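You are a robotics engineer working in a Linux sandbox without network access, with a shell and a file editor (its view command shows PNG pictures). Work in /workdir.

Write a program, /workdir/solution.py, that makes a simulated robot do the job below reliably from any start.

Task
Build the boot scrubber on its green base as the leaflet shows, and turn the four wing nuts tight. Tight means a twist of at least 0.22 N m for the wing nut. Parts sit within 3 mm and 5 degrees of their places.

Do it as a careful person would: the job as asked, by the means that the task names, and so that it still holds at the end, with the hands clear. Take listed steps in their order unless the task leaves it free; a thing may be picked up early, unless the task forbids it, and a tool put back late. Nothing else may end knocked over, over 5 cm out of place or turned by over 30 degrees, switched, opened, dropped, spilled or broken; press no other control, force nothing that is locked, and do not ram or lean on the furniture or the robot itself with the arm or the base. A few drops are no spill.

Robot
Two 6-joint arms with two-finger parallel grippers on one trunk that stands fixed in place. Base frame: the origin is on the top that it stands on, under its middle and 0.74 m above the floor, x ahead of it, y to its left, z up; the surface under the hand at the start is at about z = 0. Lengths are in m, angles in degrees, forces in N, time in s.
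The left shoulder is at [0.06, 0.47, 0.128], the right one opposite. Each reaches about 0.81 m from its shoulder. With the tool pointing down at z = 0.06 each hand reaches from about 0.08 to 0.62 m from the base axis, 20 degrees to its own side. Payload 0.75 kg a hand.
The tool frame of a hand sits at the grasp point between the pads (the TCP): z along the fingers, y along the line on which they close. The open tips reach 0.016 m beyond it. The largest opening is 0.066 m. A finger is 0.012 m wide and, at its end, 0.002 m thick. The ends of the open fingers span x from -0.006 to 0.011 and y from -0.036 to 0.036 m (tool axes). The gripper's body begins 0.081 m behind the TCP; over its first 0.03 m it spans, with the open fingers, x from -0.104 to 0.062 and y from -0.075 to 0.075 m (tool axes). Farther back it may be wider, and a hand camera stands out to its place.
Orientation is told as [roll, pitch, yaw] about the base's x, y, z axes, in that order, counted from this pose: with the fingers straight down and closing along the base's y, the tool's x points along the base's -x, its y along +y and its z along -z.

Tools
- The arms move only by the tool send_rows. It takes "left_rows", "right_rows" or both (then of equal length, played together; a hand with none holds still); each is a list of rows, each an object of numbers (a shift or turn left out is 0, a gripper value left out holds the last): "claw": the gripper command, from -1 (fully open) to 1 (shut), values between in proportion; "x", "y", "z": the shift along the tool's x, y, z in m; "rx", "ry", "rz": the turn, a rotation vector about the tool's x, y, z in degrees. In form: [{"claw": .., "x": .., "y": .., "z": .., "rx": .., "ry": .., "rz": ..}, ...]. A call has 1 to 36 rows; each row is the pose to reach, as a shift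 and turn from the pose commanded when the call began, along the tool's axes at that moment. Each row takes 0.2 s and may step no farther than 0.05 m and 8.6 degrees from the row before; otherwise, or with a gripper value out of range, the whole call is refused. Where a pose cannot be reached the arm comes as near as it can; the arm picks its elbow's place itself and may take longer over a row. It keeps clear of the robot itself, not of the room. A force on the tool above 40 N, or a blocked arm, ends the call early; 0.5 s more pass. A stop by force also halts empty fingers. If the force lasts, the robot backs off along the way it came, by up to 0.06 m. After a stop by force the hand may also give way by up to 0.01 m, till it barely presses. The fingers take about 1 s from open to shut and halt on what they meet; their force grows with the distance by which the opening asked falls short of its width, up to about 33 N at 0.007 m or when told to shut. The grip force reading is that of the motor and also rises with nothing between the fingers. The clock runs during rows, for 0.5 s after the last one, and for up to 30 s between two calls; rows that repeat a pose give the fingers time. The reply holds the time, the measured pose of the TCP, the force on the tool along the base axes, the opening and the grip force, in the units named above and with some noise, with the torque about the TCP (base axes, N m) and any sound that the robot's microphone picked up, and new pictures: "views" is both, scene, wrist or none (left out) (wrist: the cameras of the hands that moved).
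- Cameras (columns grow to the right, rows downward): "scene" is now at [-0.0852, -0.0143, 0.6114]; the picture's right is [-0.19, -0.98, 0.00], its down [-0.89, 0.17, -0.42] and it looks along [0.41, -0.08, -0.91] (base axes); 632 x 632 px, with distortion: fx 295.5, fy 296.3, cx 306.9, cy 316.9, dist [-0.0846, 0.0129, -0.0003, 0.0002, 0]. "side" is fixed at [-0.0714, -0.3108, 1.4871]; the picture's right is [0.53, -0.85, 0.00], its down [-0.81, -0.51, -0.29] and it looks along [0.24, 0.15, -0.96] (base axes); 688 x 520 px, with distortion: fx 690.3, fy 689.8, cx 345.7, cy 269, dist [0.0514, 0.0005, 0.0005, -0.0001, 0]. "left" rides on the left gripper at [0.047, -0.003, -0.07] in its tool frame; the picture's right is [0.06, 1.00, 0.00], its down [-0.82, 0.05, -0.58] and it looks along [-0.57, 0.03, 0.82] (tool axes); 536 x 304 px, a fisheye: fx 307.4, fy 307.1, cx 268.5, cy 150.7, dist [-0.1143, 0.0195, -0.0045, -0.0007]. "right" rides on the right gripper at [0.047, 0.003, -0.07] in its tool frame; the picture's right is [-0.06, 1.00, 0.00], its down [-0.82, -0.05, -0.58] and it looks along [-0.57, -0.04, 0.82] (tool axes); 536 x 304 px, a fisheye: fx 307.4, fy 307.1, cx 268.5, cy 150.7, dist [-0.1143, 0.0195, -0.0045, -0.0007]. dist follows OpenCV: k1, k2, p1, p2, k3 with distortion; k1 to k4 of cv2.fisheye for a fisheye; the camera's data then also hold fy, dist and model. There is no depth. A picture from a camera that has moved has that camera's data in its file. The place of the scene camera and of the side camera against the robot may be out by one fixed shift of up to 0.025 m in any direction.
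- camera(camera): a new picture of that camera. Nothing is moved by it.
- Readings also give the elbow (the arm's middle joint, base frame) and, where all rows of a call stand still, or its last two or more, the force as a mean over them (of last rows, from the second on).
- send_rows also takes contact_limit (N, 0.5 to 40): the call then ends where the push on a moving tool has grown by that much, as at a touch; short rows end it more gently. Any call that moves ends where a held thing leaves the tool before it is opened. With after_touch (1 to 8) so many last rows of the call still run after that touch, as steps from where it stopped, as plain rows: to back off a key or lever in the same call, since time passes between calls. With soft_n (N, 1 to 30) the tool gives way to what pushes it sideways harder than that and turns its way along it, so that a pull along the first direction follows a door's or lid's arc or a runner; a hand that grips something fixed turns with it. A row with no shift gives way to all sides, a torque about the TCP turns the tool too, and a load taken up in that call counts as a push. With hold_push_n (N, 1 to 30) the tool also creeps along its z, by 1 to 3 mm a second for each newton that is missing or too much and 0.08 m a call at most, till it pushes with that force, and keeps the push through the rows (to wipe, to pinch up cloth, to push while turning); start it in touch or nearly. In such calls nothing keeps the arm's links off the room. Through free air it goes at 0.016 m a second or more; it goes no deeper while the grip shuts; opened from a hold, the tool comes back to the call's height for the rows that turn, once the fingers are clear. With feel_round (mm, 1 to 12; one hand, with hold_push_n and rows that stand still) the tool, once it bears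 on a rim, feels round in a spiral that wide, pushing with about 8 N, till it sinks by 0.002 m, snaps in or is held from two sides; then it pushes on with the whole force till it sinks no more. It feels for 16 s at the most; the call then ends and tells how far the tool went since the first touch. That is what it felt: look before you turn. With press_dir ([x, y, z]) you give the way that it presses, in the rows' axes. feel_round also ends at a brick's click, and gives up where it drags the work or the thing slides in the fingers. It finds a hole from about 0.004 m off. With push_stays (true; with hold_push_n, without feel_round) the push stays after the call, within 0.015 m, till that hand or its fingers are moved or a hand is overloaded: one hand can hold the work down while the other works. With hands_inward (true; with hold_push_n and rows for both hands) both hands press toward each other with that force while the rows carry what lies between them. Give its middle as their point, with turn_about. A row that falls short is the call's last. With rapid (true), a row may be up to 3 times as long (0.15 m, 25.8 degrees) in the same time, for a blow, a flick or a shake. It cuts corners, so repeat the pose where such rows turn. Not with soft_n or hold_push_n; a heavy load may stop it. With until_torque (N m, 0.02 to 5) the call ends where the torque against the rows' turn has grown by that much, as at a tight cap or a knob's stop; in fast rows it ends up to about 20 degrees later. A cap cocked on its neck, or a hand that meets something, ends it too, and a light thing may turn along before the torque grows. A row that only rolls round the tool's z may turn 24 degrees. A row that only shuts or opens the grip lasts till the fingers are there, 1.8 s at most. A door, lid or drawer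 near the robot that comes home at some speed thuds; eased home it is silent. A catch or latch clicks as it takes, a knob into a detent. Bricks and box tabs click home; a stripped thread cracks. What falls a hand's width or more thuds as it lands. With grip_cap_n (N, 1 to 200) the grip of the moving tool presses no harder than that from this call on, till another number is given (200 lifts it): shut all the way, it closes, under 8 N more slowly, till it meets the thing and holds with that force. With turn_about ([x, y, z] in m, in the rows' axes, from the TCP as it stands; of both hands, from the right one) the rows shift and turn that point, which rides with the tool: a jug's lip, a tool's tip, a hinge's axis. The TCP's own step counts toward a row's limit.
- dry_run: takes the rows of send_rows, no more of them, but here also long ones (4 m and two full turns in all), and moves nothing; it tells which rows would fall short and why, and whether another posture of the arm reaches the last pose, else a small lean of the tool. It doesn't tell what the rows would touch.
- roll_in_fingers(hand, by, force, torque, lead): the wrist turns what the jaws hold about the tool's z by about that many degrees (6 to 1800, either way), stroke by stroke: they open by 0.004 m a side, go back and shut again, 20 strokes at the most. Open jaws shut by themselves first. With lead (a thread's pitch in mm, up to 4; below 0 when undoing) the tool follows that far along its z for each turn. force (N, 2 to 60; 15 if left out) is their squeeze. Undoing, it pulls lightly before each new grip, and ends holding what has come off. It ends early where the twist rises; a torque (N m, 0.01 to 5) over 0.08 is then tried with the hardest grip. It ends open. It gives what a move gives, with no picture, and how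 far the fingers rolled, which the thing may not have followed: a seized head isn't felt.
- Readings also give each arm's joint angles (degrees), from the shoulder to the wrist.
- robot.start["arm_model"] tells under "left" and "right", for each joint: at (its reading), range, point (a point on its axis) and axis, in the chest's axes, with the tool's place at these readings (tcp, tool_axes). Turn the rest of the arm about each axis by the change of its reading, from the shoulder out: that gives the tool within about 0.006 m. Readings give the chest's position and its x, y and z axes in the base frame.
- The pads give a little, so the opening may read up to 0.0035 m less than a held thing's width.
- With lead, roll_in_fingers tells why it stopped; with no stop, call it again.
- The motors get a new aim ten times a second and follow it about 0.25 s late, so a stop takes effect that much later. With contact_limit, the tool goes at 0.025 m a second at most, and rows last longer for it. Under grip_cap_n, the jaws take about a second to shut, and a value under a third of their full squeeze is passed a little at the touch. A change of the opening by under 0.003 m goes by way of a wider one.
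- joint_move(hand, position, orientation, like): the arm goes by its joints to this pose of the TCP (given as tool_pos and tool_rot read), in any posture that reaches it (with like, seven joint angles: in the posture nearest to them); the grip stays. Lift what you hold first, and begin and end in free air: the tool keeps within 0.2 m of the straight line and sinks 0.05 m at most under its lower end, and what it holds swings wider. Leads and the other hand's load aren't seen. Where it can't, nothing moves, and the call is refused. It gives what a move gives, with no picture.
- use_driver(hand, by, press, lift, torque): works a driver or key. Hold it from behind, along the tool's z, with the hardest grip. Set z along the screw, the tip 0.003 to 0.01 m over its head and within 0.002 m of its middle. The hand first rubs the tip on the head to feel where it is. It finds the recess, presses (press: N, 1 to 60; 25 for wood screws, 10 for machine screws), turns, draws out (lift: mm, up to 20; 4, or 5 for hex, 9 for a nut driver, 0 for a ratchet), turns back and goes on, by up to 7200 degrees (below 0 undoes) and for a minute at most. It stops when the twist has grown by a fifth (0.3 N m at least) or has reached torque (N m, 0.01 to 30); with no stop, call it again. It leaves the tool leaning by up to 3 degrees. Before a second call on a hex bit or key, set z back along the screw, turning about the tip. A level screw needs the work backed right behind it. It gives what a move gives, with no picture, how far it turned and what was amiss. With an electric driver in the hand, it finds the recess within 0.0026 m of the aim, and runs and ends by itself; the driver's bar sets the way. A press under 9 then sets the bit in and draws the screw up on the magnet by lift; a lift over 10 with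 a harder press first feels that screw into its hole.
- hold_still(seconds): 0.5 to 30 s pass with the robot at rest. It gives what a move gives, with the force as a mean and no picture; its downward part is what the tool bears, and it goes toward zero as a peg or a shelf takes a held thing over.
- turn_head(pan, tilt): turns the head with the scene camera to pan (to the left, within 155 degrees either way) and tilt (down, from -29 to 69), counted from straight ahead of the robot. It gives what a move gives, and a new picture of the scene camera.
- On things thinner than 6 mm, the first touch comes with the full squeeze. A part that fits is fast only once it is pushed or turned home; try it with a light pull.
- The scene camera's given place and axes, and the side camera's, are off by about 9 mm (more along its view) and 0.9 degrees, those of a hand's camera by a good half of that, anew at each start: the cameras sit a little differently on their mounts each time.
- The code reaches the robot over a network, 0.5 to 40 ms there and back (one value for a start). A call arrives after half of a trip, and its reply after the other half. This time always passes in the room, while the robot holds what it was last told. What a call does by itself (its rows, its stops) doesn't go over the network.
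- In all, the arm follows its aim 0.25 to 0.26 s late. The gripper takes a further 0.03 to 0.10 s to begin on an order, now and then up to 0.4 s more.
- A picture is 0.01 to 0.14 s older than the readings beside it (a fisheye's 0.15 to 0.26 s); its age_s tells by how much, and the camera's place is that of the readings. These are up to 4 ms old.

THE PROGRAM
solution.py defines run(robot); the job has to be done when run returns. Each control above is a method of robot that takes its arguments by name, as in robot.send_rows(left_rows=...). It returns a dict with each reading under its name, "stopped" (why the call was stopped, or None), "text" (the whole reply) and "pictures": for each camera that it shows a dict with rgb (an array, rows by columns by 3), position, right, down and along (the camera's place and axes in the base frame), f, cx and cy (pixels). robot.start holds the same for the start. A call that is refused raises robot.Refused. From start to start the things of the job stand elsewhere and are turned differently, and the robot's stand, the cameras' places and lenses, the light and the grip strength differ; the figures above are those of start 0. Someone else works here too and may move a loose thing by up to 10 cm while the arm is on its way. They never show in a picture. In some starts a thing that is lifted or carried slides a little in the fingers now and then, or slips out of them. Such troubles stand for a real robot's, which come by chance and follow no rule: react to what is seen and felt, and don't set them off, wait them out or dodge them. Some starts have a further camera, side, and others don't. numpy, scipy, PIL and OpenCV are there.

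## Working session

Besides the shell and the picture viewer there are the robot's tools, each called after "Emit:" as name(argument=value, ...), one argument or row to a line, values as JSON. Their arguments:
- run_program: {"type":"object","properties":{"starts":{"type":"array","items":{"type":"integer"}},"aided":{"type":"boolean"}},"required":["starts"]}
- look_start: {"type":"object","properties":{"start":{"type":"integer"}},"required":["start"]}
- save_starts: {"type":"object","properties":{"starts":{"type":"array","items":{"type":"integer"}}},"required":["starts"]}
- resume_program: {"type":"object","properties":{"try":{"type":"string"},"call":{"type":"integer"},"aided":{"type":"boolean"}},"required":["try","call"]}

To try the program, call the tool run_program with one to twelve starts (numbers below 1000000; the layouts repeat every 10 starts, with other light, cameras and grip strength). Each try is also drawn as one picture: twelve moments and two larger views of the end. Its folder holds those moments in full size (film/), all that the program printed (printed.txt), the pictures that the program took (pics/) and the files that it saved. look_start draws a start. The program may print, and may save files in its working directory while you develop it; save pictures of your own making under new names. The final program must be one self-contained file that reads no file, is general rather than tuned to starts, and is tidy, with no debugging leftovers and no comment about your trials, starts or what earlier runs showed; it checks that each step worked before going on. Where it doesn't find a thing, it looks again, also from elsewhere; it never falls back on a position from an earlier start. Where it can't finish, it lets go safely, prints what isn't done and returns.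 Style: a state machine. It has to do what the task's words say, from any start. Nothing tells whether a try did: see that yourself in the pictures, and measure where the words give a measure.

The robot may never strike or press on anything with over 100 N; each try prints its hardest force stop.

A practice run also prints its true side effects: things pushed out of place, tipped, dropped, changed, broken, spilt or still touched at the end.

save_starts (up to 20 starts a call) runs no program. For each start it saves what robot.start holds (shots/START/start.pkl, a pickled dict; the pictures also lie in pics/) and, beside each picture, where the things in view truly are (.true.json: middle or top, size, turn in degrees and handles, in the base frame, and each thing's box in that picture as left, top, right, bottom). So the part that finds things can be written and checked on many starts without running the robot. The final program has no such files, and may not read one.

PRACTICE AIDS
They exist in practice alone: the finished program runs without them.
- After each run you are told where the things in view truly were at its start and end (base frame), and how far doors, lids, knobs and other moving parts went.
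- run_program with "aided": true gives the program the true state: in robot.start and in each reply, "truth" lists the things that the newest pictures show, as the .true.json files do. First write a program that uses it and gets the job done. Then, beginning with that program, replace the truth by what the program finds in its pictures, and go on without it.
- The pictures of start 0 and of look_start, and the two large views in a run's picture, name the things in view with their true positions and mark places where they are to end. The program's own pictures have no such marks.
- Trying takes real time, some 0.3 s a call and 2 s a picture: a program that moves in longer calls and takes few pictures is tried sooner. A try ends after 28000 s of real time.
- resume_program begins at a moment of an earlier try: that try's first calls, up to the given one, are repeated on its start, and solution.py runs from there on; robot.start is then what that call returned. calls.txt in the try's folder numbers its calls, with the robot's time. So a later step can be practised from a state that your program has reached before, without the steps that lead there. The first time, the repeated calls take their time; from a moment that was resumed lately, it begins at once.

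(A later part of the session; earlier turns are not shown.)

```bash
cd /workdir; cat src/m_job.py
```

```text
# ---------------------------------------------------------------- the job, as a state machine

MOST_SETBACKS, MOST_TRIES, MOST_STROKES = 9, 6, 26
PITCH, TIGHT, OVER_STRIP, AROUND_NUT = 1.25 * MM, 0.38, 2.5 * MM, 0.054


class Builder:
    """Each state is a method that does one step, checks it and returns the next state.

    get_ready -> choose -> inspect -> grasp -> bring -> align -> insert -> lower -> verify -> count_in -> choose
    A wing nut goes insert -> start_nut -> run_down <-> tighten -> verify.
    A part that no arm can take straight to its seat goes grasp -> lay_down, or inspect -> draw_near.
    With no part in sight, choose -> search. A Setback leads to recover -> review, and from there by
    look_at_seat back into the step or to choose; after too many, to give_up. All ends in finish -> report."""

    def __init__(self, robot):
        self.cell = Cell(robot)
        self.bench, self.arms, self.planner = self.cell.bench, self.cell.arms, Planner(self.cell)
        self.ready, self.move, self.surveyed_for = False, None, None
        self.watching = self.shaken = False
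        self.setbacks = self.searches = self.detours = self.tries = 0
        self.nut_grip, self.running_torques = None, []

    def run(self):
        state = self.get_ready
        while state:
            state = self.advance(state)

    def advance(self, state):
        try:
            return state()
        except (Setback, self.cell.robot.Refused, ValueError) as setback:
            print("setback in %s: %s" % (state.__name__, setback))
            self.setbacks += 1
            if state == self.finish:
                return self.report
            return self.recover if self.setbacks < MOST_SETBACKS else self.give_up

    # -- getting ready and choosing

    def get_ready(self):
        cell, bench = self.cell, self.bench
        for arm in self.arms:
            cell.park(arm, self.setbacks % 2)
            if arm.finger_sighting is None and not cell.sight_fingers(arm):
                raise Setback("the fingers were not seen")
        views = [cell.head_view(pan + 7 * self.setbacks * (-1) ** self.setbacks) for pan in (0, *SIDE_PANS)]
        if not bench.find_base(views[0]):
            raise Setback("the base was not found")
        seen = inverse(bench.base.frame) @ views[0].frame
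        bench.learn_head(views[0])
        for view in views[1:]:
            bench.place_head(view)
        bench.find_leaflet(views)
        for arm in self.arms:
            if not cell.calibrate(arm):
                raise Setback("the %s arm could not be calibrated" % arm.side)
        cell.adjust()
        views[0].frame, bench.leaflet = bench.base.frame @ seen, []
        bench.learn_head(views[0])
        self.ready, self.setbacks = True, 0
        return self.choose

    def wanted_kinds(self):
        """The kinds of part that the leaflet's present step still needs."""
        wanted = ([kind for kind in step if self.bench.free_seats(kind)] for step in STEPS)
        return next(filter(None, wanted), [])

    def choose(self):
        kinds = self.wanted_kinds()
        for arm in self.arms:
            arm.correct()
        if not kinds:
            return self.finish
        if self.shaken:
            return self.review
        if kinds[0] not in (self.surveyed_for or ()):
            self.cell.survey()
            self.surveyed_for = kinds
        self.detours += 1
        if self.detours > 12:
            self.detours = 0
            raise Setback("no part gets to its seat")
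        self.move = self.planner.best_move([part for kind in kinds for part in self.bench.loose(kind)], self.arms)
        if self.move is None:
            return self.search
        return self.take() if self.move.part.astray else self.inspect

    def take(self):
        return self.grasp if self.move.pull is None else self.draw_near

    def search(self):
        """Looks for parts from other places: with the arms parked elsewhere, then with the hands' cameras."""
        bench, kinds = self.bench, self.wanted_kinds()
        parts = [part for kind in kinds for part in bench.loose(kind)]
        self.searches, self.detours = self.searches + (not self.cell.patches), 0
        if self.searches % 4 == 1:
            self.cell.survey(1)
        elif self.searches % 4 == 2:
            bench.upset.update(kinds)
            for part in parts:
                self.hunt(part)
            for kind in [kind for kind in kinds if len(bench.loose(kind)) < len(bench.free_seats(kind))]:
                bench.parts.append(Part(kind, bench.base.frame))
                self.hunt(bench.parts[-1])
        elif self.searches % 4 == 3:
            for part in parts:
                bench.rule_out(part)
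            self.cell.comb_table(kinds)
        else:
            bench.ruled_out.clear()
            self.planner.failed_grips.clear()
            raise Setback("no %s is found that can be taken" % kinds[0].name)
        return self.choose

    def hunt(self, part):
        """Looks from several sides for a part that may lie in any way near its place, or forgets it."""
        part.astray = True
        views = self.cell.views_around(part.frame[:3, 3])
        if len(views) < 2 or not self.bench.trace(views, part, 0.17):
            self.bench.parts.remove(part)

    # -- taking a part

    def inspect(self):
        """Measures the chosen part with the hand that is to take it."""
        arm, part, other = self.move.arm, self.move.part, self.cell.other(self.move.arm)
        distances = (0.16, 0.2, 0.25, 0.32) if len(part.kind.holes) == 1 else (0.2, 0.25, 0.3, 0.35, 0.42)
        if Crowd(other.bodies()).clearance([part], 0.25) < 0.25:
            self.cell.park(other)
        tried, views = [], []
        while len(tried) < 2:
            if self.cell.go_and_see(arm, part, self.bench.bodies(), distances, (48, 62, 76), other.bodies(),
                                    part.frame @ self.move.grip.tool, tried=tried):
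                views.append(arm.look())
                if self.bench.pinpoint(views[-1], part):
                    self.move = self.planner.best_move([part], [arm], self.move.clearing)
                    if self.move is None or self.move.part is not part:
                        return self.choose
                    return self.take()
                tried.append(arm.tool)
            elif self.cell.is_parked(other):
                break
            else:
                self.cell.park(other)
        self.bench.rule_out(part)
        if part.kind in self.bench.upset:
            self.bench.parts.append(Part(part.kind, part.frame))
            self.hunt(self.bench.parts[-1])
        if part.kind is NUT and views:
            self.bench.take_stock(views[:1], whole_table=False)
        else:
            self.surveyed_for = None
        return self.choose

    def grasp(self):
        arm, part, grip = self.move.arm, self.move.part, self.move.grip
        self.cell.travel(arm, backed_off(part.frame @ grip.tool), grip.opening)
        found = self.bench.still_there(arm.look(), part)
        tool = part.frame @ grip.tool
        self.planner.failed_grips.append(tool)
        if not found:
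            raise Setback("the %s has been moved" % part.kind.name)
        arm.glide(backed_off(tool, 0.04), 0.05)
        arm.settle(backed_off(tool, 0.04), PAD[None], 1.5 * MM)
        if arm.glide(backed_off(tool, 0.005), 0.03, contact_limit=20):
            raise Setback("the fingers met something")
        arm.glide(tool, 0.015)
        if arm.miss(tool, PAD[None]) < 5 * MM and arm.settle(tool, PAD[None], 0.9 * MM, 3) > 2.6 * MM:
            arm.settle(tool, PAD[None], 2.6 * MM, 3)
        if arm.miss(tool, PAD[None]) > 2.6 * MM:
            raise Setback("the fingers did not get down")
        if not -min(4.5 * MM, 0.6 * grip.width) < arm.set_opening(0) - grip.width < 2.5 * MM:
            raise Setback("the fingers did not close on the " + part.kind.name)
        self.planner.failed_grips.pop()
        self.cell.held[arm] = part, self.pinched(inverse(arm.tool) @ part.frame)
        arm.load, self.tries, self.watching = part.kind.mass, 0, False
        if self.move.seat is not None and self.threaded():
            return self.lower
        if part.astray:
            part.astray = False
            self.cell.withdraw(arm)
        else:
            self.cell.lift_off(arm)
        self.check_hold()
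        return self.lay_down if self.move.seat is None else self.bring

    def pinched(self, in_hand):
        """The nearest pose that flat fingers allow the held part: it can only slide and rock between them."""
        slip = gap(pose(-PAD) @ in_hand @ self.move.grip.tool @ pose(PAD), pose())
        slip *= (1, 0, 1, 0, 1, self.move.part.kind is NUT)
        return pose(PAD) @ nudged(pose(), slip) @ pose(-PAD) @ inverse(self.move.grip.tool)

    def check_hold(self):
        if self.move.arm.opening < EMPTY or not self.move.arm.shut or self.move.arm not in self.cell.held:
            raise Setback("the %s has slipped out" % self.move.part.kind.name)

    def tool_for(self, height):
        """The tool's pose that has the held part at the given height over its target."""
        arm = self.move.arm
        tool = raised(self.move.target, height) @ inverse(self.cell.held[arm][1])
        return arm.leaned(tool) if self.move.part.kind is NUT else tool

    def follow_hand(self):
        """Notes where the held part is now; returns its step from the target."""
        part, in_hand = self.cell.held[self.move.arm]
        part.frame = self.move.arm.tool @ in_hand
        return gap(part.frame, self.move.target)

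    def let_go(self, opening):
        arm = self.move.arm
        del self.cell.held[arm]
        self.move.part.frame = self.move.target
        arm.set_opening(opening)
        arm.load = 0.0

    def lay_down(self):
        arm, part, grip = self.move.arm, self.move.part, self.move.grip
        rescued = grip in part.kind.rescues
        self.planner.failed_grips.append(self.tool_for(0))
        self.cell.travel(arm, self.tool_for(0.06))
        self.planner.failed_grips.pop()
        self.check_hold()
        if not arm.glide(self.tool_for(0.005), 0.03, free=False, contact_limit=20):
            arm.glide(self.tool_for(0 if rescued else -MM), 0.015, free=False)
        self.let_go(grip.width + 7 * MM if rescued else grip.opening)
        if not part.upright:
            sideways = pose(-0.025 * unit(arm.tool[:3, 2] * (1, 1, 0.2))) @ arm.tool
            if arm.reaches(sideways, 0):
                arm.glide(sideways, 0.02, free=False)
        part.frame = flattened(part.frame)
        arm.glide(backed_off(arm.tool, 0.055), 0.06)
        return self.choose

    def draw_near(self):
        """Reaches over the part with shut fingers and draws it across the table."""
        arm, part = self.move.arm, self.move.part
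        tool = part.frame @ self.move.grip.tool
        self.cell.travel(arm, raised(tool, 0.04), 0.0)
        arm.glide(raised(tool, 0.015), 0.03)
        arm.settle(raised(tool, 0.015), PAD[None], 2 * MM)
        arm.glide(tool, 0.015, free=False, contact_limit=15)
        arm.glide(pose(self.move.pull) @ tool, 0.025, free=False, contact_limit=20)
        arm.glide(raised(arm.tool, 0.05), 0.05)
        part.frame, part.astray, self.surveyed_for = self.move.target, False, None
        return self.choose

    # -- setting a part on its pegs

    def peg_top(self):
        """The height over its seat at which the held part meets the pegs."""
        return self.move.part.kind.peg + self.bench.base.frame[2, 3] - self.move.target[2, 3]

    def bring(self):
        """Carries the part to well above its seat, and has the other hand's camera watch the place."""
        arm, part, target = self.move.arm, self.move.part, self.move.target
        lever = norm(carry(self.cell.held[arm][1], Body(part.solids, pose()).corners()) - PAD).max()
        high = self.tool_for(self.planner.hover_height(part.kind, target) + 1.3 * lever * SLIP)
        inward = unit((SHOULDERS[arm.side] - high[:3, 3]) * (1, 1, 0))
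        stages = [pose(inward * distance) @ high for distance in np.arange(0, 0.1, 0.01)]
        self.cell.travel(arm, next((stage for margin in (5, 2, 0) for stage in stages
                                    if arm.reaches(stage, margin * DEG)), high))
        self.check_hold()
        self.follow_hand()
        twists = np.arange(0, 360, 45) * DEG if part.kind is NUT else [0]
        way = [body for tool in (self.tool_for(0), self.tool_for(self.peg_top()), arm.tool) if arm.reaches(tool, 0)
               for twist in twists
               for body in arm.bodies(joints_for(arm.side, tool) + np.eye(6)[5] * twist, WIDE_OPEN)[2:]]
        other = self.cell.other(arm)
        self.watching = self.cell.go_and_see(other, part, self.bench.bodies() + arm.bodies(),
                                             (0.2, 0.25, 0.3, 0.36, 0.44), (22, 33, 44), way + [part],
                                             also=Body(part.solids, target).corners())
        if not self.watching:
            self.cell.park(other)
        return self.align

    def look_at_work(self):
        """Pictures of the work from both hands, each with the things that it may show."""
        arm = self.move.arm
        views = [arm.look()] + ([self.cell.other(arm).look()] if self.watching else [])
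        return list(zip(views, [self.bench.bodies(), self.bench.bodies() + arm.bodies()]))

    def landmarks(self):
        """The base, and what has been put on it in the leaflet's present step and the one before."""
        step = [self.move.part.kind in kinds for kinds in STEPS].index(True)
        recent = sum(STEPS[max(step - 1, 0):step + 1], ())
        return [self.bench.base] + [part for part in self.bench.seated() if part.kind in recent]

    def slid_poses(self, sightings, pad, search):
        """Where the held part may be: first where it is believed, then where it seems to have slid."""
        part = self.move.part
        guesses, long = [part.frame], len(part.kind.holes) > 1
        if search and part.kind is NUT:
            search_pose(sightings, pad, (0.005, 0, 0.004, 0, 12 * DEG, 40 * DEG), (MM, 1, MM, 1, 4 * DEG, 4 * DEG))
        elif search and not long:
            search_pose(sightings, pad, (0.008, 0, 0.008, 0, 18 * DEG, 0), (1.2 * MM, 1, 1.2 * MM, 1, 3 * DEG, 1))
        elif search:
            search_pose(sightings, pose(pad[:3, 3], part.frame[:3, :3]), (0, 0, 0.01, 0, 22 * DEG, 0),
                        (1, 1, 0.7 * MM, 1, 0.5 * DEG, 1))
        guesses += [part.frame] * search
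        for part.frame in guesses[:] if long else ():
            search_along(sightings, 0.02)
            guesses.append(part.frame)
        return [guess for i, guess in enumerate(guesses) if not any(np.allclose(guess, old) for old in guesses[:i])]

    def measure_held(self, search=False):
        """Measures the held part against the base with both hands' cameras; returns how well it fits."""
        self.check_hold()
< truncated lines 309-329 >
...n(sights):]) - margin * bool(rank) - 0.03 * step.any()
            trials.append((merit, support, own.frame, part.frame))
        _, support, camera, part.frame = max(trials, key=lambda trial: trial[0])
        seen, around = np.split(support, [len(sights)])
        lost = around[:, 1].sum() > 40 and share(around) < 0.3
        if not search and (lost or share(seen) < 0.5):
            return self.measure_held(search=True)
        if lost:
            raise Setback("the base is not where it was")
        arm.correct(camera @ inverse(arm.mount))
        self.cell.held[arm] = part, inverse(arm.tool) @ part.frame
        if part.kind is NUT:
            self.move.target = self.move.target @ flat_pose(0, 0, 0, gap(part.frame, self.move.target)[5])
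        return share(seen)

    def align(self):
        arm, part = self.move.arm, self.move.part
        self.tries += 1
        if self.tries > MOST_TRIES:
            raise Setback("the %s does not go on" % part.kind.name)
        if self.measure_held(search=True) < 0.33:
            raise Setback("the %s is not seen in the fingers" % part.kind.name)
        way = [self.tool_for(height) for height in (0, self.peg_top() + 0.01)]
        if self.planner.hand_room(arm, Crowd(self.cell.obstacles(arm)), way, arm.opening) < -2.5 * MM:
            raise Setback("the %s has slid too far in the fingers" % part.kind.name)
        level = self.tool_for(self.follow_hand()[2])
        if arm.reaches(level):
            arm.glide(level, 0.04)
        arm.glide(way[1], 0.04)
        self.measure_held(search=True)
        return self.insert

    def threaded(self):
        """Whether all the part's holes are believed to be on their pegs, below the tops."""
        part = self.move.part
        miss = carry(part.frame, part.kind.holes) - carry(raised(self.move.target, self.peg_top()), part.kind.holes)
        return miss[:, 2].max() < -2.5 * MM and norm(miss[:, :2]).max() < 3.5 * MM

    def on_pegs(self):
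        self.measure_held()
        return self.threaded()

    def feel_around(self, height, radius):
        """Rubs the part over the pegs in a spiral, so that the soft arm drops it in where it fits."""
        arm, tool, centre = self.move.arm, self.tool_for(height), raised(self.move.target, height)
        lever = abs(self.move.part.kind.holes).max() or np.inf
        steps = [radius * np.sin(angle / 8) ** 0.7
                 * np.array([np.cos(angle), np.sin(angle), 0, 0, 0, 0.7 * np.sin(0.6 * angle) / lever])
                 for angle in np.linspace(0, 8 * np.pi, 34, endpoint=False)] + [np.zeros(6)] * 2
        arm.play([joints_for(arm.side, nudged(centre, step) @ inverse(centre) @ tool) for step in steps], free=False)

    def insert(self):
        arm, part, top = self.move.arm, self.move.part, self.peg_top()
        onward = self.start_nut if part.kind is NUT else self.lower
        arm.glide(self.tool_for(top + 0.005), 0.015)
        arm.glide(self.tool_for(top + 0.002), 0.01)
        arm.settle(self.tool_for(top + 0.002), carry(self.cell.held[arm][1], part.kind.holes), 0.8 * MM, 3)
        arm.glide(self.tool_for(top - 0.0055), 0.008, free=False)
        if self.on_pegs():
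            return onward
        self.feel_around(top - 0.005, (3 + 1.5 * ((self.tries - 1) // 2)) * MM)
        arm.glide(self.tool_for(top - 0.006), 0.008, free=False)
        if self.on_pegs() or part.kind is NUT:
            return onward
        arm.glide(self.tool_for(top + 0.012), 0.02, free=False)
        return self.align

    def lower(self):
        arm, part = self.move.arm, self.move.part
        for _ in range(4):
            if not arm.glide(self.tool_for(0.003), 0.03, free=False, contact_limit=20):
                arm.glide(self.tool_for(-0.0015), 0.01, free=False)
            self.measure_held()
            height = (carry(part.frame, part.kind.holes) - self.move.target[:3, 3])[:, 2]
            if height.max() < 4 * MM:
                self.let_go(self.planner.widest_release(arm, self.move.grip))
                return self.verify
            self.feel_around(max(height.mean() - 0.004, -0.001), 1.5 * MM)
        raise Setback("the %s stuck on its way down" % part.kind.name)

    # -- screwing a wing nut on

    def sweep(self, angle, drop, step, **options):
        """Turns the hand clockwise about the stud, from the pose `nut_grip` on, while it sinks by `drop`."""
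        arm, axis = self.move.arm, pose(self.move.target[:3, 3])
        tools = [axis @ flat_pose(0, 0, -drop * part, -angle * part) @ inverse(axis) @ self.nut_grip
                 for part in np.linspace(0, 1, int(abs(angle) / step) + 2)[1:]]
        self.nut_grip = tools[-1]
        return arm.play([joints_for(arm.side, arm.leaned(tool)) for tool in tools], free=False, **options)

    def grip_on_stud(self, height):
        """The pose that holds the nut as it is turned now, with its foot at the given height over the strip."""
        nut = self.move.arm.tool @ self.cell.held[self.move.arm][1]
        spot = self.move.target[:3, 3] + Z * (height + OVER_STRIP)
        return flat_pose(*spot, yaw_of(nut)) @ self.move.grip.tool

    def start_nut(self):
        """Gives the nut its first turn under a light push, and tries it with a light pull."""
        arm, top = self.move.arm, self.peg_top()
        depth = (4 + 1.5 * min(self.tries, 3)) * MM
        self.nut_grip = raised(self.move.target, top - depth) @ inverse(self.cell.held[arm][1])
        jammed = self.sweep(LAST_TWIST - arm.reading[5], PITCH, 7.5 * DEG, until_torque=0.25)
        before = arm.tool
        for pull, give in ((0.006, 2.8 * MM), (0.02, 0.012)):
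            if arm.glide(raised(before, pull), 0.01, free=False, contact_limit=30):
                raise Setback("the wing nut has jammed")
            if arm.tool[2, 3] - before[2, 3] < give and not jammed:
                arm.glide(before, 0.01, free=False)
                self.nut_grip, self.running_torques = self.grip_on_stud(top - 0.005), []
                self.cell.held[arm], self.move.engaged = (self.move.part, inverse(self.move.grip.tool)), True
                return self.run_down
        arm.swing([joints_for(arm.side, self.tool_for(top + 0.014))])
        return self.align

    def return_to_nut(self):
        """Brings the open fingers back around a nut that sits on its stud."""
        arm, nut, grip = self.move.arm, self.move.part, self.move.grip
        height = max(nut.frame[2, 3] - self.move.target[2, 3], 0) + OVER_STRIP
        tools = [flat_pose(*self.move.target[:3, 3] + Z * height, yaw_of(nut.frame) + half) @ grip.tool for half in (0, np.pi)]
        self.nut_grip = min(tools, key=lambda tool: abs(joints_for(arm.side, arm.leaned(tool))[5] - 70 * DEG))
        self.cell.travel(arm, arm.leaned(raised(self.nut_grip, 0.035)), AROUND_NUT)
        view = arm.look()
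        register(view, self.landmarks() + [nut], self.bench.bodies())
        arm.correct(view.frame @ inverse(arm.mount))
        self.cell.held[arm], self.running_torques, self.watching = (nut, inverse(grip.tool)), [], False
        return self.run_down

    def twist_torque(self):
        return self.move.arm.reply[self.move.arm.side + "_wrist_torque"][2]

    def regrip_nut(self, angle):
        """Lets go of the nut, turns the hand by the angle above it and shuts again. True if it has the hub."""
        arm = self.move.arm
        arm.set_opening(AROUND_NUT)
        self.nut_grip = raised(self.nut_grip, 0.016)
        arm.glide(arm.leaned(self.nut_grip), 0.05, free=False)
        self.sweep(angle, 0, 20 * DEG, rapid=True)
        self.nut_grip = raised(self.nut_grip, -0.016)
        if arm.glide(arm.leaned(self.nut_grip), 0.025, contact_limit=20):
            raise Setback("the fingers met something")
        arm.settle(arm.leaned(self.nut_grip), PAD[None], 1.2 * MM, 2)
        return -4.5 * MM < arm.set_opening(0) - self.move.grip.width < 4 * MM

    def run_down(self):
        """Takes a new grip half a turn back and turns on, till the nut resists."""
        arm, grip = self.move.arm, self.move.grip
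        while len(self.running_torques) < MOST_STROKES:
            if not (self.regrip_nut(-np.pi) or self.regrip_nut(np.pi / 2)):
                raise Setback("the fingers did not close on the wing nut")
            height = (self.nut_grip @ inverse(grip.tool) - self.move.target)[2, 3] - OVER_STRIP
            angle = 90 * DEG - arm.reading[5]
            drop = np.clip(PITCH * angle / (2 * np.pi), 0, max(height, 0))
            stopped = self.sweep(angle, drop, 7 * DEG, until_torque=0.2)
            self.running_torques.append(self.twist_torque())
            self.move.part.frame = raised(self.nut_grip, -OVER_STRIP) @ inverse(grip.tool)
            if stopped:
                self.nut_grip = self.grip_on_stud(max(height - drop, 0))
                return self.tighten
        raise Setback("the wing nut turns without getting tight")

    def tighten(self):
        """Turns on in small steps till the torque stands well above what the wrist's friction shows."""
        arm, start = self.move.arm, self.move.arm.reading[5]
        friction = np.clip(np.median(self.running_torques), 0.08, 0.2)
        while arm.reading[5] < min(start + 70 * DEG, LAST_TWIST):
            self.sweep(3.5 * DEG, 0, 1.3 * DEG)
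            if self.twist_torque() > friction + TIGHT:
                arm.send([arm.aim] * 3)
                if self.twist_torque() > friction + TIGHT - 0.05:
                    self.let_go(0.05)
                    return self.verify
            if arm.reading[5] < joints_for(arm.side, arm.leaned(self.nut_grip))[5] - arm.offsets[5] - 15 * DEG:
                raise Setback("the wrist does not follow")
        return self.run_down

    # -- checking, recovering and ending

    def verify(self):
        """Draws the hand back and sees that the part lies in its seat."""
        arm, part, target = self.move.arm, self.move.part, self.move.target
        clear = raised(arm.tool, self.planner.hover_height(part.kind, target) + 0.01)
        arm.glide(clear if arm.reaches(clear) else arm.leaned(clear), 0.05)
        sights = self.look_at_work()
        for view, scene in sights:
            register(view, self.landmarks(), scene)
        sightings = [(view, part, scene) for view, scene in sights]
        if part.kind is NUT:
            search_pose(sightings, target, (MM, MM, 0.004, 0, 0, 90 * DEG), (MM, MM, MM, 1, 1, 4 * DEG))
        beliefs = [Belief([part], 2 * MM, 1.5 * DEG), *(Belief([view], 0.8 * MM, 0.2 * DEG) for view, _ in sights)]
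        sightings += [(view, body, scene) for view, scene in sights for body in self.landmarks()]
        support = fit(sightings, beliefs, (5, 3, 2))
        miss = carry(part.frame, part.kind.holes) - carry(target, part.kind.holes)
        if share(support[:len(sights)]) < 0.25 or max(norm(miss[:, :2]).max(), miss[:, 2].max()) > 4.5 * MM:
            raise Setback("the %s is not seen in its seat" % part.kind.name)
        return self.count_in

    def count_in(self):
        part = self.move.part
        part.seat, part.frame = self.move.seat, self.move.target
        if part.kind is NUT:
            part.solids, self.shaken = SPUN_NUT, True
        self.cell.patches = []
        self.setbacks = self.searches = self.detours = 0
        return self.choose

    def recover(self):
        """Frees the hands, puts down what one of them holds, and has the bench looked at anew."""
        self.surveyed_for = None
        for arm in self.arms:
            if arm in self.cell.held and self.move.engaged:
                del self.cell.held[arm]
                arm.set_opening(AROUND_NUT)
            self.cell.withdraw(arm)
        if not self.ready:
            return self.get_ready
        self.shaken = True
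        if self.setbacks > 1:
            self.bench.upset.update(self.wanted_kinds())
        for arm, (part, _) in self.cell.held.items():
            spot = self.planner.spot_for(arm, part, self.move.grip, onward=False)
            if spot is None:
                raise Setback("there is no place for the " + part.kind.name)
            self.move = Move(arm, part, self.move.grip, spot)
            self.cell.held[arm] = part, inverse(self.move.grip.tool)
            return self.lay_down
        return self.choose

    def review(self):
        """After a setback, finds the base anew and sees what has become of the part that was being moved."""
        move, start = self.move, self.bench.base.frame
        self.cell.follow_base(self.setbacks // 3 % 2)
        self.shaken = False
        if move and move.part.seat is None and move.part in self.bench.parts:
            if move.seat is not None and (move.engaged or norm(move.part.frame[:2, 3] - move.target[:2, 3]) < 0.02):
                move.target = self.bench.base.frame @ inverse(start) @ move.target
                return self.look_at_seat
            if move.part.astray:
                self.hunt(move.part)
        self.move = None
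        return self.choose

    def look_at_seat(self):
        """Sees whether a part that has left the fingers over its seat is on its pegs, and goes on from there."""
        arm, part, target = self.move.arm, self.move.part, self.move.target
        self.cell.park(self.cell.other(arm))
        ghost = Body(part.solids, raised(target, self.peg_top()))
        found = (self.cell.go_and_see(arm, Body(part.solids, target), self.bench.bodies(part), (0.16, 0.2, 0.25, 0.32),
                                      (35, 48, 62), [ghost], also=ghost.corners())
                 and self.bench.find_on_pegs(arm.look(), part, target))
        if not (found or (self.move.engaged and self.setbacks < 4)):
            self.move = None
            self.hunt(part)
            return self.choose
        part.astray, self.move.engaged = False, part.kind is NUT
        if part.kind is NUT:
            return self.return_to_nut
        if (carry(part.frame, part.kind.holes) - target[:3, 3])[:, 2].max() > 3 * MM:
            return self.grasp
        return self.count_in

    def give_up(self):
        """Lets go of a part that could not be put down in a free place, as low as it can be brought."""
        for arm in list(self.cell.held):
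            del self.cell.held[arm]
            low = raised(arm.tool, PAD[2] - arm.tool[2, 3])
            if arm.reaches(low):
                arm.glide(low, 0.03, free=False, contact_limit=15)
            arm.set_opening(arm.opening + 0.012)
        return self.finish

    def finish(self):
        for arm in self.arms:
            self.cell.withdraw(arm)
        for arm in self.arms:
            self.cell.park(arm)
        return self.report

    def report(self):
        left = ["%d x %s" % (len(self.bench.free_seats(kind)), kind.name)
                for step in STEPS for kind in step if self.bench.free_seats(kind)]
        print("not done: " + ", ".join(left) if left else "the boot scrubber is built and its wing nuts are tight")


def run(robot):
    Builder(robot).run()
```

```bash
cd /workdir; cat src/k_plan.py src/h_kinds.py
```

```text
# ---------------------------------------------------------------- choosing the next move

FIRST_TWIST, LAST_TWIST = -140 * DEG, 150 * DEG


class Move:
    """One arm takes a part with a grip to a target pose: a seat on the base, or a spot on the table."""

    def __init__(self, arm, part, grip, target, seat=None, clearing=None, pull=None):
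        """`clearing` is a part that this one lies in the way of. With a `pull` it is only drawn that way."""
        self.arm, self.part, self.grip, self.target, self.seat = arm, part, grip, target, seat
        self.clearing, self.pull, self.engaged = clearing, pull, False


class Planner:
    def __init__(self, cell):
        self.cell, self.bench = cell, cell.bench
        self.failed_grips = []

    def hand_room(self, arm, crowd, tools, opening):
        """The least room that the hand has at the poses; below zero if one is out of reach."""
        palms = np.array([backed_off(tool, 0.1)[:3, 3] for tool in tools]) - SHOULDERS[arm.side]
        if not all(map(arm.reaches, tools)) or ((norm(palms[:, :2]) < 0.175) & (palms[:, 2] < 0.03)).any():
            return -1.0
        return min(crowd.clearance(arm.bodies(joints_for(arm.side, tool), opening)[3:], 8 * MM) for tool in tools)

    def can_take(self, arm, crowd, frame, grip):
        tool = frame @ grip.tool
        if any(norm(gap(tool, failed) * (1, 1, 1, 0.1, 0.1, 0.1)) < 0.012 for failed in self.failed_grips):
            return False
        return self.hand_room(arm, crowd, [tool, backed_off(tool)], grip.opening) > 2.5 * MM

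    def hover_height(self, kind, target):
        """How far over its seat a part is brought before it is lowered."""
        return max(kind.peg, 0.05) + 0.014 + FEET - target[2, 3]

    def seatings(self, arm, part, grip, crowd):
        """Where the arm can best set a part held with the grip: (cost, seat, target), or None."""
        kind, found = part.kind, []
        strays = Crowd([other for other in self.bench.strays() if other is not part])
        for seat, spin in itertools.product(self.bench.free_seats(kind), kind.turns):
            target = self.bench.seat_frame(kind, seat) @ spin
            tools = [raised(target @ grip.tool, height) for height in (0, self.hover_height(kind, target))]
            if kind is NUT:
                tools = needed = [arm.leaned(tool) for tool in tools]
            else:
                needed = [tools[0]] + [rocked(raised(tools[1], 0.005), sign * 3 * DEG) for sign in SIGNS]
            if all(map(arm.reaches, needed)):
                joints = joints_for(arm.side, tools[1])
                stretch = max(0, 45 * DEG - joints[2]) / (10 * DEG)
                twist = joints[5] - arm.offsets[5] - (FIRST_TWIST if kind is NUT else 0)
                found.append((stretch + abs(twist) / (90 * DEG), seat, target, tools))
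        for cost, seat, target, tools in sorted(found, key=lambda entry: entry[0]):
            room = self.hand_room(arm, crowd, tools, grip.width + 4 * MM)
            way = [Body(kind.solids, raised(target, height)) for height in np.arange(0, 0.11, 0.02)]
            if room > (3 * MM if kind is SPACER else 0) and strays.clearance(way, 2 * MM) > MM:
                return cost, seat, target
        return None

    def widest_release(self, arm, grip):
        """How far the fingers can open where they are, and on their way up."""
        crowd, tools = Crowd(self.cell.obstacles(arm)), [arm.tool, raised(arm.tool, 0.03)]
        openings = grip.width + np.array([14, 9, 4]) * MM
        return next((opening for opening in openings
                     if crowd.clearance([body for tool in tools for body in finger_bodies(tool, opening)]) > 1.5 * MM),
                    openings[-1])

    def direct_grips(self, kind):
        return [grip for grip in kind.grips if grip.tilt <= (0 if kind is NUT else 17 * DEG)]

    def direct(self, parts, arms):
        """The best move that takes one of the parts straight to a seat, or None."""
        best = (np.inf, None)
        for part, arm in itertools.product(parts, arms):
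            crowd = Crowd(self.cell.obstacles(arm, part))
            for grip in self.direct_grips(part.kind) if part.upright else ():
                tool = part.frame @ grip.tool
                if grip.cost >= best[0] or not arm.reaches(tool):
                    continue
                cost = grip.cost + abs(joints_for(arm.side, tool)[5]) / (150 * DEG)
                if cost < best[0] and self.can_take(arm, crowd, part.frame, grip):
                    seating = self.seatings(arm, part, grip, crowd)
                    if seating and cost + seating[0] < best[0]:
                        best = cost + seating[0], Move(arm, part, grip, seating[2], seating[1])
        return best[1]

    def spot_for(self, arm, part, grip, onward=True, away_from=None):
        """A pose on the table where the arm can put the part, and from where it can go on to a seat."""
        crowds = {each: Crowd(self.cell.obstacles(each, part)) for each in self.cell.arms}
        things = Crowd(self.bench.bodies(part) + ROOM + [each.bodies()[0] for each in self.cell.arms])
        takers = [(each, hold) for each in self.cell.arms for hold in self.direct_grips(part.kind)[:12]
                  if onward and self.seatings(each, part, hold, crowds[each])]
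        spots, room = self.bench.free_spots()
        stretch = [norm(spots - SHOULDERS[each.side]) for each in {arm, *(each for each, _ in takers[:1])}]
        cost = np.maximum(np.max(stretch, 0), 0.42) + 0.2 * norm(spots - part.frame[:3, 3]) - np.minimum(room, 0.08)
        if away_from is not None:
            cost += norm(spots - away_from.frame[:3, 3]) < 0.2
        lean, tool = grip.lean, grip.lean @ grip.tool
        for spot in spots[np.argsort(cost)[:250 if grip in part.kind.rescues else 70]]:
            frames = [flat_pose(*spot, yaw) for yaw in np.arange(0, 360, 22.5) * DEG]
            frames = [frame for frame in frames if arm.reaches(frame @ tool, 5 * DEG)]
            for frame in sorted(frames, key=lambda frame: abs(joints_for(arm.side, frame @ tool)[3:] * (1, 0, 1)).sum()):
                if (things.clearance([Body(part.solids, frame), Body(part.solids, frame @ lean)], 0.02) >= 0.018
                        and self.can_take(arm, crowds[arm], frame @ lean, grip)
                        and (not onward or any(each.reaches(frame @ hold.tool, 9 * DEG)
                                               and self.can_take(each, crowds[each], frame, hold)
                                               for each, hold in takers))):
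                    return frame @ lean
        return None

    def relay(self, parts, arms, clearing=None):
        """A move that brings one of the parts to a better place on the table, or None."""
        takes = [(grip.cost + abs(joints_for(arm.side, part.frame @ grip.tool)[5]) / (150 * DEG), arm, part, grip)
                 for part, arm in itertools.product(parts, arms) for grip in part.grips
                 if arm.reaches(part.frame @ grip.tool)]
        crowds = {(arm, part): Crowd(self.cell.obstacles(arm, part)) for part in parts for arm in arms}
        possible = (take[1:] for take in sorted(takes, key=lambda take: take[0])
                    if self.can_take(take[1], crowds[take[1:3]], take[2].frame, take[3]))
        for arm, part, grip in itertools.islice(possible, 4):
            target = self.spot_for(arm, part, grip, clearing is None, clearing)
            if target is None and (part.astray or not part.upright):
                target = self.spot_for(arm, part, grip, False)
            if target is not None:
                return Move(arm, part, grip, target, clearing=clearing)
        return None

    def clear_way(self, parts, arms):
        """A move that takes away a loose part which keeps the hands from one of the parts, or None."""
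        for part, other in itertools.product(parts, self.bench.parts):
            if other is not part and other.seat is None and Crowd([other]).clearance([part], 0.06) < 0.06:
                crowds = {arm: Crowd([body for body in self.cell.obstacles(arm, part) if body is not other])
                          for arm in arms}
                if any(arm.reaches(part.frame @ grip.tool) and self.can_take(arm, crowds[arm], part.frame, grip)
                       for arm in arms for grip in part.grips):
                    move = self.relay([other], self.cell.arms, part)
                    if move:
                        return move
        return None

    def drag(self, parts, arms):
        """A move that draws one end of a part, which lies too far away to be gripped, toward a shoulder."""
        for length, part, arm in itertools.product((0.09, 0.06, 0.035), parts, arms):
            if not part.upright or norm(part.frame[:2, 3] - SHOULDERS[arm.side][:2]) < 0.55:
                continue
            crowd, things = Crowd(self.cell.obstacles(arm, part)), Crowd(self.bench.bodies(part) + ROOM)
            for grip in sorted(part.kind.draws, key=lambda grip: grip.tilt):
                tool = part.frame @ grip.tool
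                pull = -unit(tool[:3, 2] * (1, 1, 0)) * length
                end = np.sign(grip.tool[0, 3]) * abs(part.kind.holes).max()
                pivot = pose(carry(part.frame, -0.6 * end * X))
                swing = np.cross(part.frame[:3, 0], pull)[2] / (1.6 * end)
                frames = [pivot @ flat_pose(0, 0, 0, swing * done) @ inverse(pivot) @ part.frame for done in (0.5, 1)]
                if (self.hand_room(arm, crowd, [raised(tool, 0.04), tool, pose(pull) @ tool], 0) > MM
                        and things.clearance([Body(part.solids, frame) for frame in frames], 0.01) > 5 * MM):
                    return Move(arm, part, grip, frames[1], pull=pull)
        return None

    def best_move(self, parts, arms, clearing=None):
        """Parts on or close to the base go first: what is built there would soon be in the hand's way."""
        if clearing is not None:
            return self.relay(parts, arms, clearing)
        close = [part for part in parts if Crowd([self.bench.base]).clearance([part], 0.05) < 0.05]
        ways = [(way, close) for way in (self.direct, self.relay) if len(close) < len(parts)]
        ways += [(way, parts) for way in (self.direct, self.relay, self.clear_way, self.drag)]
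        return next(filter(None, (way(some, arms) for way, some in ways)), None)


# ---------------------------------------------------------------- the kinds of part and their places

class Grip:
    """A way to hold a part: the middle of the fingertips goes to `point` (mm, in the part's frame).

    With a `roll` the fingers take a fallen part by its top and bottom, or from below. It is then put down
    with a `lean` (about x, then y), as nearly upright as the hand allows, and tips over by itself."""

    def __init__(self, point, width, slack, yaw, tilt, cost=0.0, roll=0, lean=(0, 0)):
        rolled = turn(X * roll * DEG)
        tip = np.array(point) * MM + rolled @ Z * 5 * MM * abs(np.sin(tilt * DEG))
        self.tool = pose(tip, rolled @ turn(Z * yaw * DEG) @ turn(Y * tilt * DEG) @ DOWN) @ pose(-PAD)
        self.width, self.opening = width * MM, (width + 2 * slack) * MM
        self.tilt, self.cost = abs(tilt) * DEG, cost + abs(tilt) / 10
        self.lean = pose(rotation=turn(Y * lean[1] * DEG) @ turn(X * lean[0] * DEG))

    def set_over_table(self, solids):
        """Raises the leaning pose till both part and hand clear the table. A drop adds to the cost."""
        tool = self.lean @ self.tool
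        part, *hand = (body.corners()[:, 2].min() for body in
                       (Body(solids, self.lean), Body(PALM, tool), *finger_bodies(tool, self.opening)))
        drop = max(0, part - min(hand) + MM)
        self.lean, self.cost = raised(self.lean, drop - part), self.cost + drop / (2 * MM)


def grips(points, width, slack, yaws=(0, 180), roll=0, cost=0):
    return [Grip(point, width, slack, yaw, tilt, cost + 1.5 * rank ** 0.5, roll, (56 * np.sign(roll) - roll, 0))
            for rank, point in enumerate(points) for yaw in yaws
            for tilt in (0, 8, -8, 16, -16, 26, -26, 36, -36, 45, -45)]


def hooks(xs, near, far, z):
    """Shut fingers that reach over a bare end of a part, from either side, to draw it nearer."""
    return [Grip((x, y, z), 0, 0, yaw, -tilt)
            for x in xs for y, yaw in ((far + 10, 90), (near - 10, -90)) for tilt in (36, 44, 52)]


class Posture:
    """A way in which a part lies, given over a flat pose at which its pattern is to be seen."""

    def __init__(self, pattern, least_score, turned=(0, 0, 0), shift=(0, 0, 0), level=0, yaws=(0,), wobble=0.3):
        """`yaws` are turns that the pattern cannot tell apart; the part may rock about x by `wobble`."""
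        self.pattern, self.least_score, self.level = pattern, least_score, level * MM
        self.rest = pose(np.array(shift) * MM, Rotation.from_euler("zyx", turned[::-1], degrees=True).as_matrix())
        self.yaws, self.wobble, self.fallen = np.array(yaws) * DEG, wobble * DEG, any(turned)


class Kind:
    def __init__(self, name, solids, mass, holes, turns, seats, postures, holds, rescues=(), draws=()):
        """`turns` are the yaws that a seat allows; seats are (x, y, z, yaw) on the base.

        `holds` grip the upright part, `rescues` the fallen one, and `draws` hook one that is out of reach."""
        self.name, self.solids, self.mass, self.postures = name, solids, mass, postures
        self.holes = np.outer(holes, X) * MM
        self.peg = (PIN_TOP if seats[0][2] < PIN_TOP else STUD_TOP) * MM
        self.turns = [flat_pose(0, 0, 0, yaw * DEG) for yaw in turns]
        corners = np.concatenate([solid.corners for solid in solids if solid.material not in (HOLE, RIDGE)])
        flip = pose(Z * corners[:, 2].max(), turn(Y * np.pi))
        self.likenesses = [frame for spin in self.turns for frame in (spin, flip @ spin)
                           if norm(carry(frame, corners)[:, None] - corners).min(1).max() < MM]
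        self.seats = [flat_pose(x * MM, y * MM, z * MM, yaw * DEG) for x, y, z, yaw in seats]
        self.grips, self.rescues, self.draws = sorted(holds, key=lambda grip: grip.cost), rescues, draws
        for grip in rescues:
            grip.set_over_table(solids)


def sole_kind(name, colour, y):
    return Kind(name + " sole brush", sole_brush(colour), 0.07, (-68, 68), (0, 180), [(0, a * y, 6, 0) for a in SIGNS],
                [Posture(sole_pattern(colour), 0.4), Posture(fallen_sole_pattern(colour), 0.4, (-90, 0, 0), (0, 0, 14), wobble=4)],
                grips([(0, 0, 4)] + [(x, 0, 7) for x in (0, 36, -36, 64, -64)], 28, 7),
                grips([(x * a, 3, 8) for x in (60, 74) for a in SIGNS], 16, 7, roll=90)
                + grips([(x, 3, 22.5) for x in (0, 30, -30)], 45, 6, roll=90, cost=6)
                + grips([(x, 0, 12) for x in (0, 36, -36, 64, -64)], 28, 7, roll=180), hooks((-68, 68), -14, 14, 6))


ROUND = range(0, 360, 30)
BLACK_SOLE, RED_SOLE = sole_kind("black", BLACK, 69), sole_kind("red", RED, 23)
BAR = Kind("scraper bar", SCRAPER_BAR, 0.2, (-112, 112), (0,), [(68 * a, 0, 22, -90 * a) for a in SIGNS],
           [Posture(BAR_PATTERN, 0.35, yaws=(0, 180)), Posture(FALLEN_BAR_PATTERN, 0.35, (-90, 0, 0), (0, -13, 13), yaws=(0, 180))],
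           grips([(x, 11.5, 14) for x in (0, 40, -40, 72, -72)], 3, 9),
           grips([(x, 2, 2) for x in (0, 40, -40)], 4, 6, roll=90)
           + grips([(x, 0, 10) for x in (0, 40, -40)], 26, 7, roll=180, cost=3), hooks((-110, 110), -9, 9, -1))
SPACER = Kind("spacer tube", SPACER_TUBE, 0.02, (0,), ROUND, [(x, y, 26, 0) for x, y in STUDS],
              [Posture(SPACER_PATTERN, 0.3), Posture(FALLEN_SPACER_PATTERN, 0.3, (0, 90, 0), (-17.5, 0, 10.9), yaws=range(0, 180, 30))],
              grips([(0, 0, 16)], 21.8, 8, ROUND),
              [Grip((3, 0, z), 21.8, 8, 90 - 90 * a, -a * tilt, 0, flip, (flip, max(tilt - 58, 0)))
               for z, flip in ((17, 0), (18, 180)) for a in SIGNS for tilt in (45, 58, 68, 76)])
SIDE = Kind("side brush", SIDE_BRUSH, 0.16, (-68, 68), (0,), [(0, 112 * a, 61, 90 + 90 * a) for a in SIGNS],
            [Posture(SIDE_PATTERN, 0.45), Posture(FALLEN_SIDE_PATTERN, 0.45, (90, 0, 0), (0, 20, 17))],
            grips([(64 * a, 0, z) for z in (18, 30) for a in SIGNS], 34, 7),
            grips([(66 * a, -5, 20) for a in SIGNS], 40, 7, roll=-90)
            + grips([(x, 5, 20) for x in (0, 40, -40)], 40, 7, roll=90), hooks((-70, 70), -17, 17, 30))
STRIP = Kind("cover strip", COVER_STRIP, 0.04, (-68, 68), (0, 180), [(0, 112 * a, 101, 0) for a in SIGNS],
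             [Posture(STRIP_PATTERN, 0.55, level=level) for level in (0, RACK_TOP)],
             grips([(x, 0, 1.5) for x in (0, 24, -24, 56, -56)], 28, 6),
             grips([(x, 2, 4) for x in (0, 40, -40)], 8, 7, roll=90), hooks((-68, 68), -14, 14, 0))
NUT = Kind("wing nut", WING_NUT, 0.02, (0,), ROUND, [(x, y, 109, 0) for x, y in STUDS],
           [Posture(NUT_PATTERN, 0.45, yaws=range(0, 180, 30)),
            *(Posture(NUT_PATTERN, 0.35, (-90, 0, roll), (0, -7, 8.4), yaws=ROUND, wobble=3) for roll in (-22, 22)),
            Posture(NUT_PATTERN, 0.35, (180, 0, 0), (0, 0, 19), yaws=range(0, 180, 30))],
           grips([(0, 0, 3)], 17.5, 7),
           grips([(0, 3, 6)], 12, 4, roll=90) + [Grip((0, 0, 11), 17.5, 7, yaw, tilt, 0, 180, (180, -2 * tilt * a))
                                                 for yaw, a in ((0, 1), (180, -1)) for tilt in (-42, 42)])
STEPS = ((RED_SOLE, BLACK_SOLE), (BAR,), (SPACER,), (SIDE,), (STRIP,), (NUT,))
SEARCH_ORDER = (SIDE, RED_SOLE, BLACK_SOLE, STRIP, BAR, SPACER, NUT)


class Part(Body):
    """A part that is `astray` has fallen, and may lie in any way on or against other things."""

    def __init__(self, kind, frame):
        super().__init__(kind.solids, frame)
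        self.kind, self.seat, self.astray = kind, None, False

    @property
    def upright(self):
        return self.frame[2, 2] > 0.9

    @property
    def grips(self):
        if self.astray:
            return [*self.kind.grips, *self.kind.rescues]
        return self.kind.grips if self.upright else self.kind.rescues

    def come_to_rest(self, frame):
        """Takes on a measured pose; of those that look alike, the one nearest to a known posture."""
        ups = np.array([posture.rest[2, :3] for posture in self.kind.postures])
        self.frame = max((frame @ likeness for likeness in self.kind.likenesses), key=lambda each: (ups @ each[2, :3]).max())

    def is_among(self, parts, radius):
        return any(part.kind is self.kind and norm(part.frame[:2, 3] - self.frame[:2, 3]) < radius for part in parts)
```

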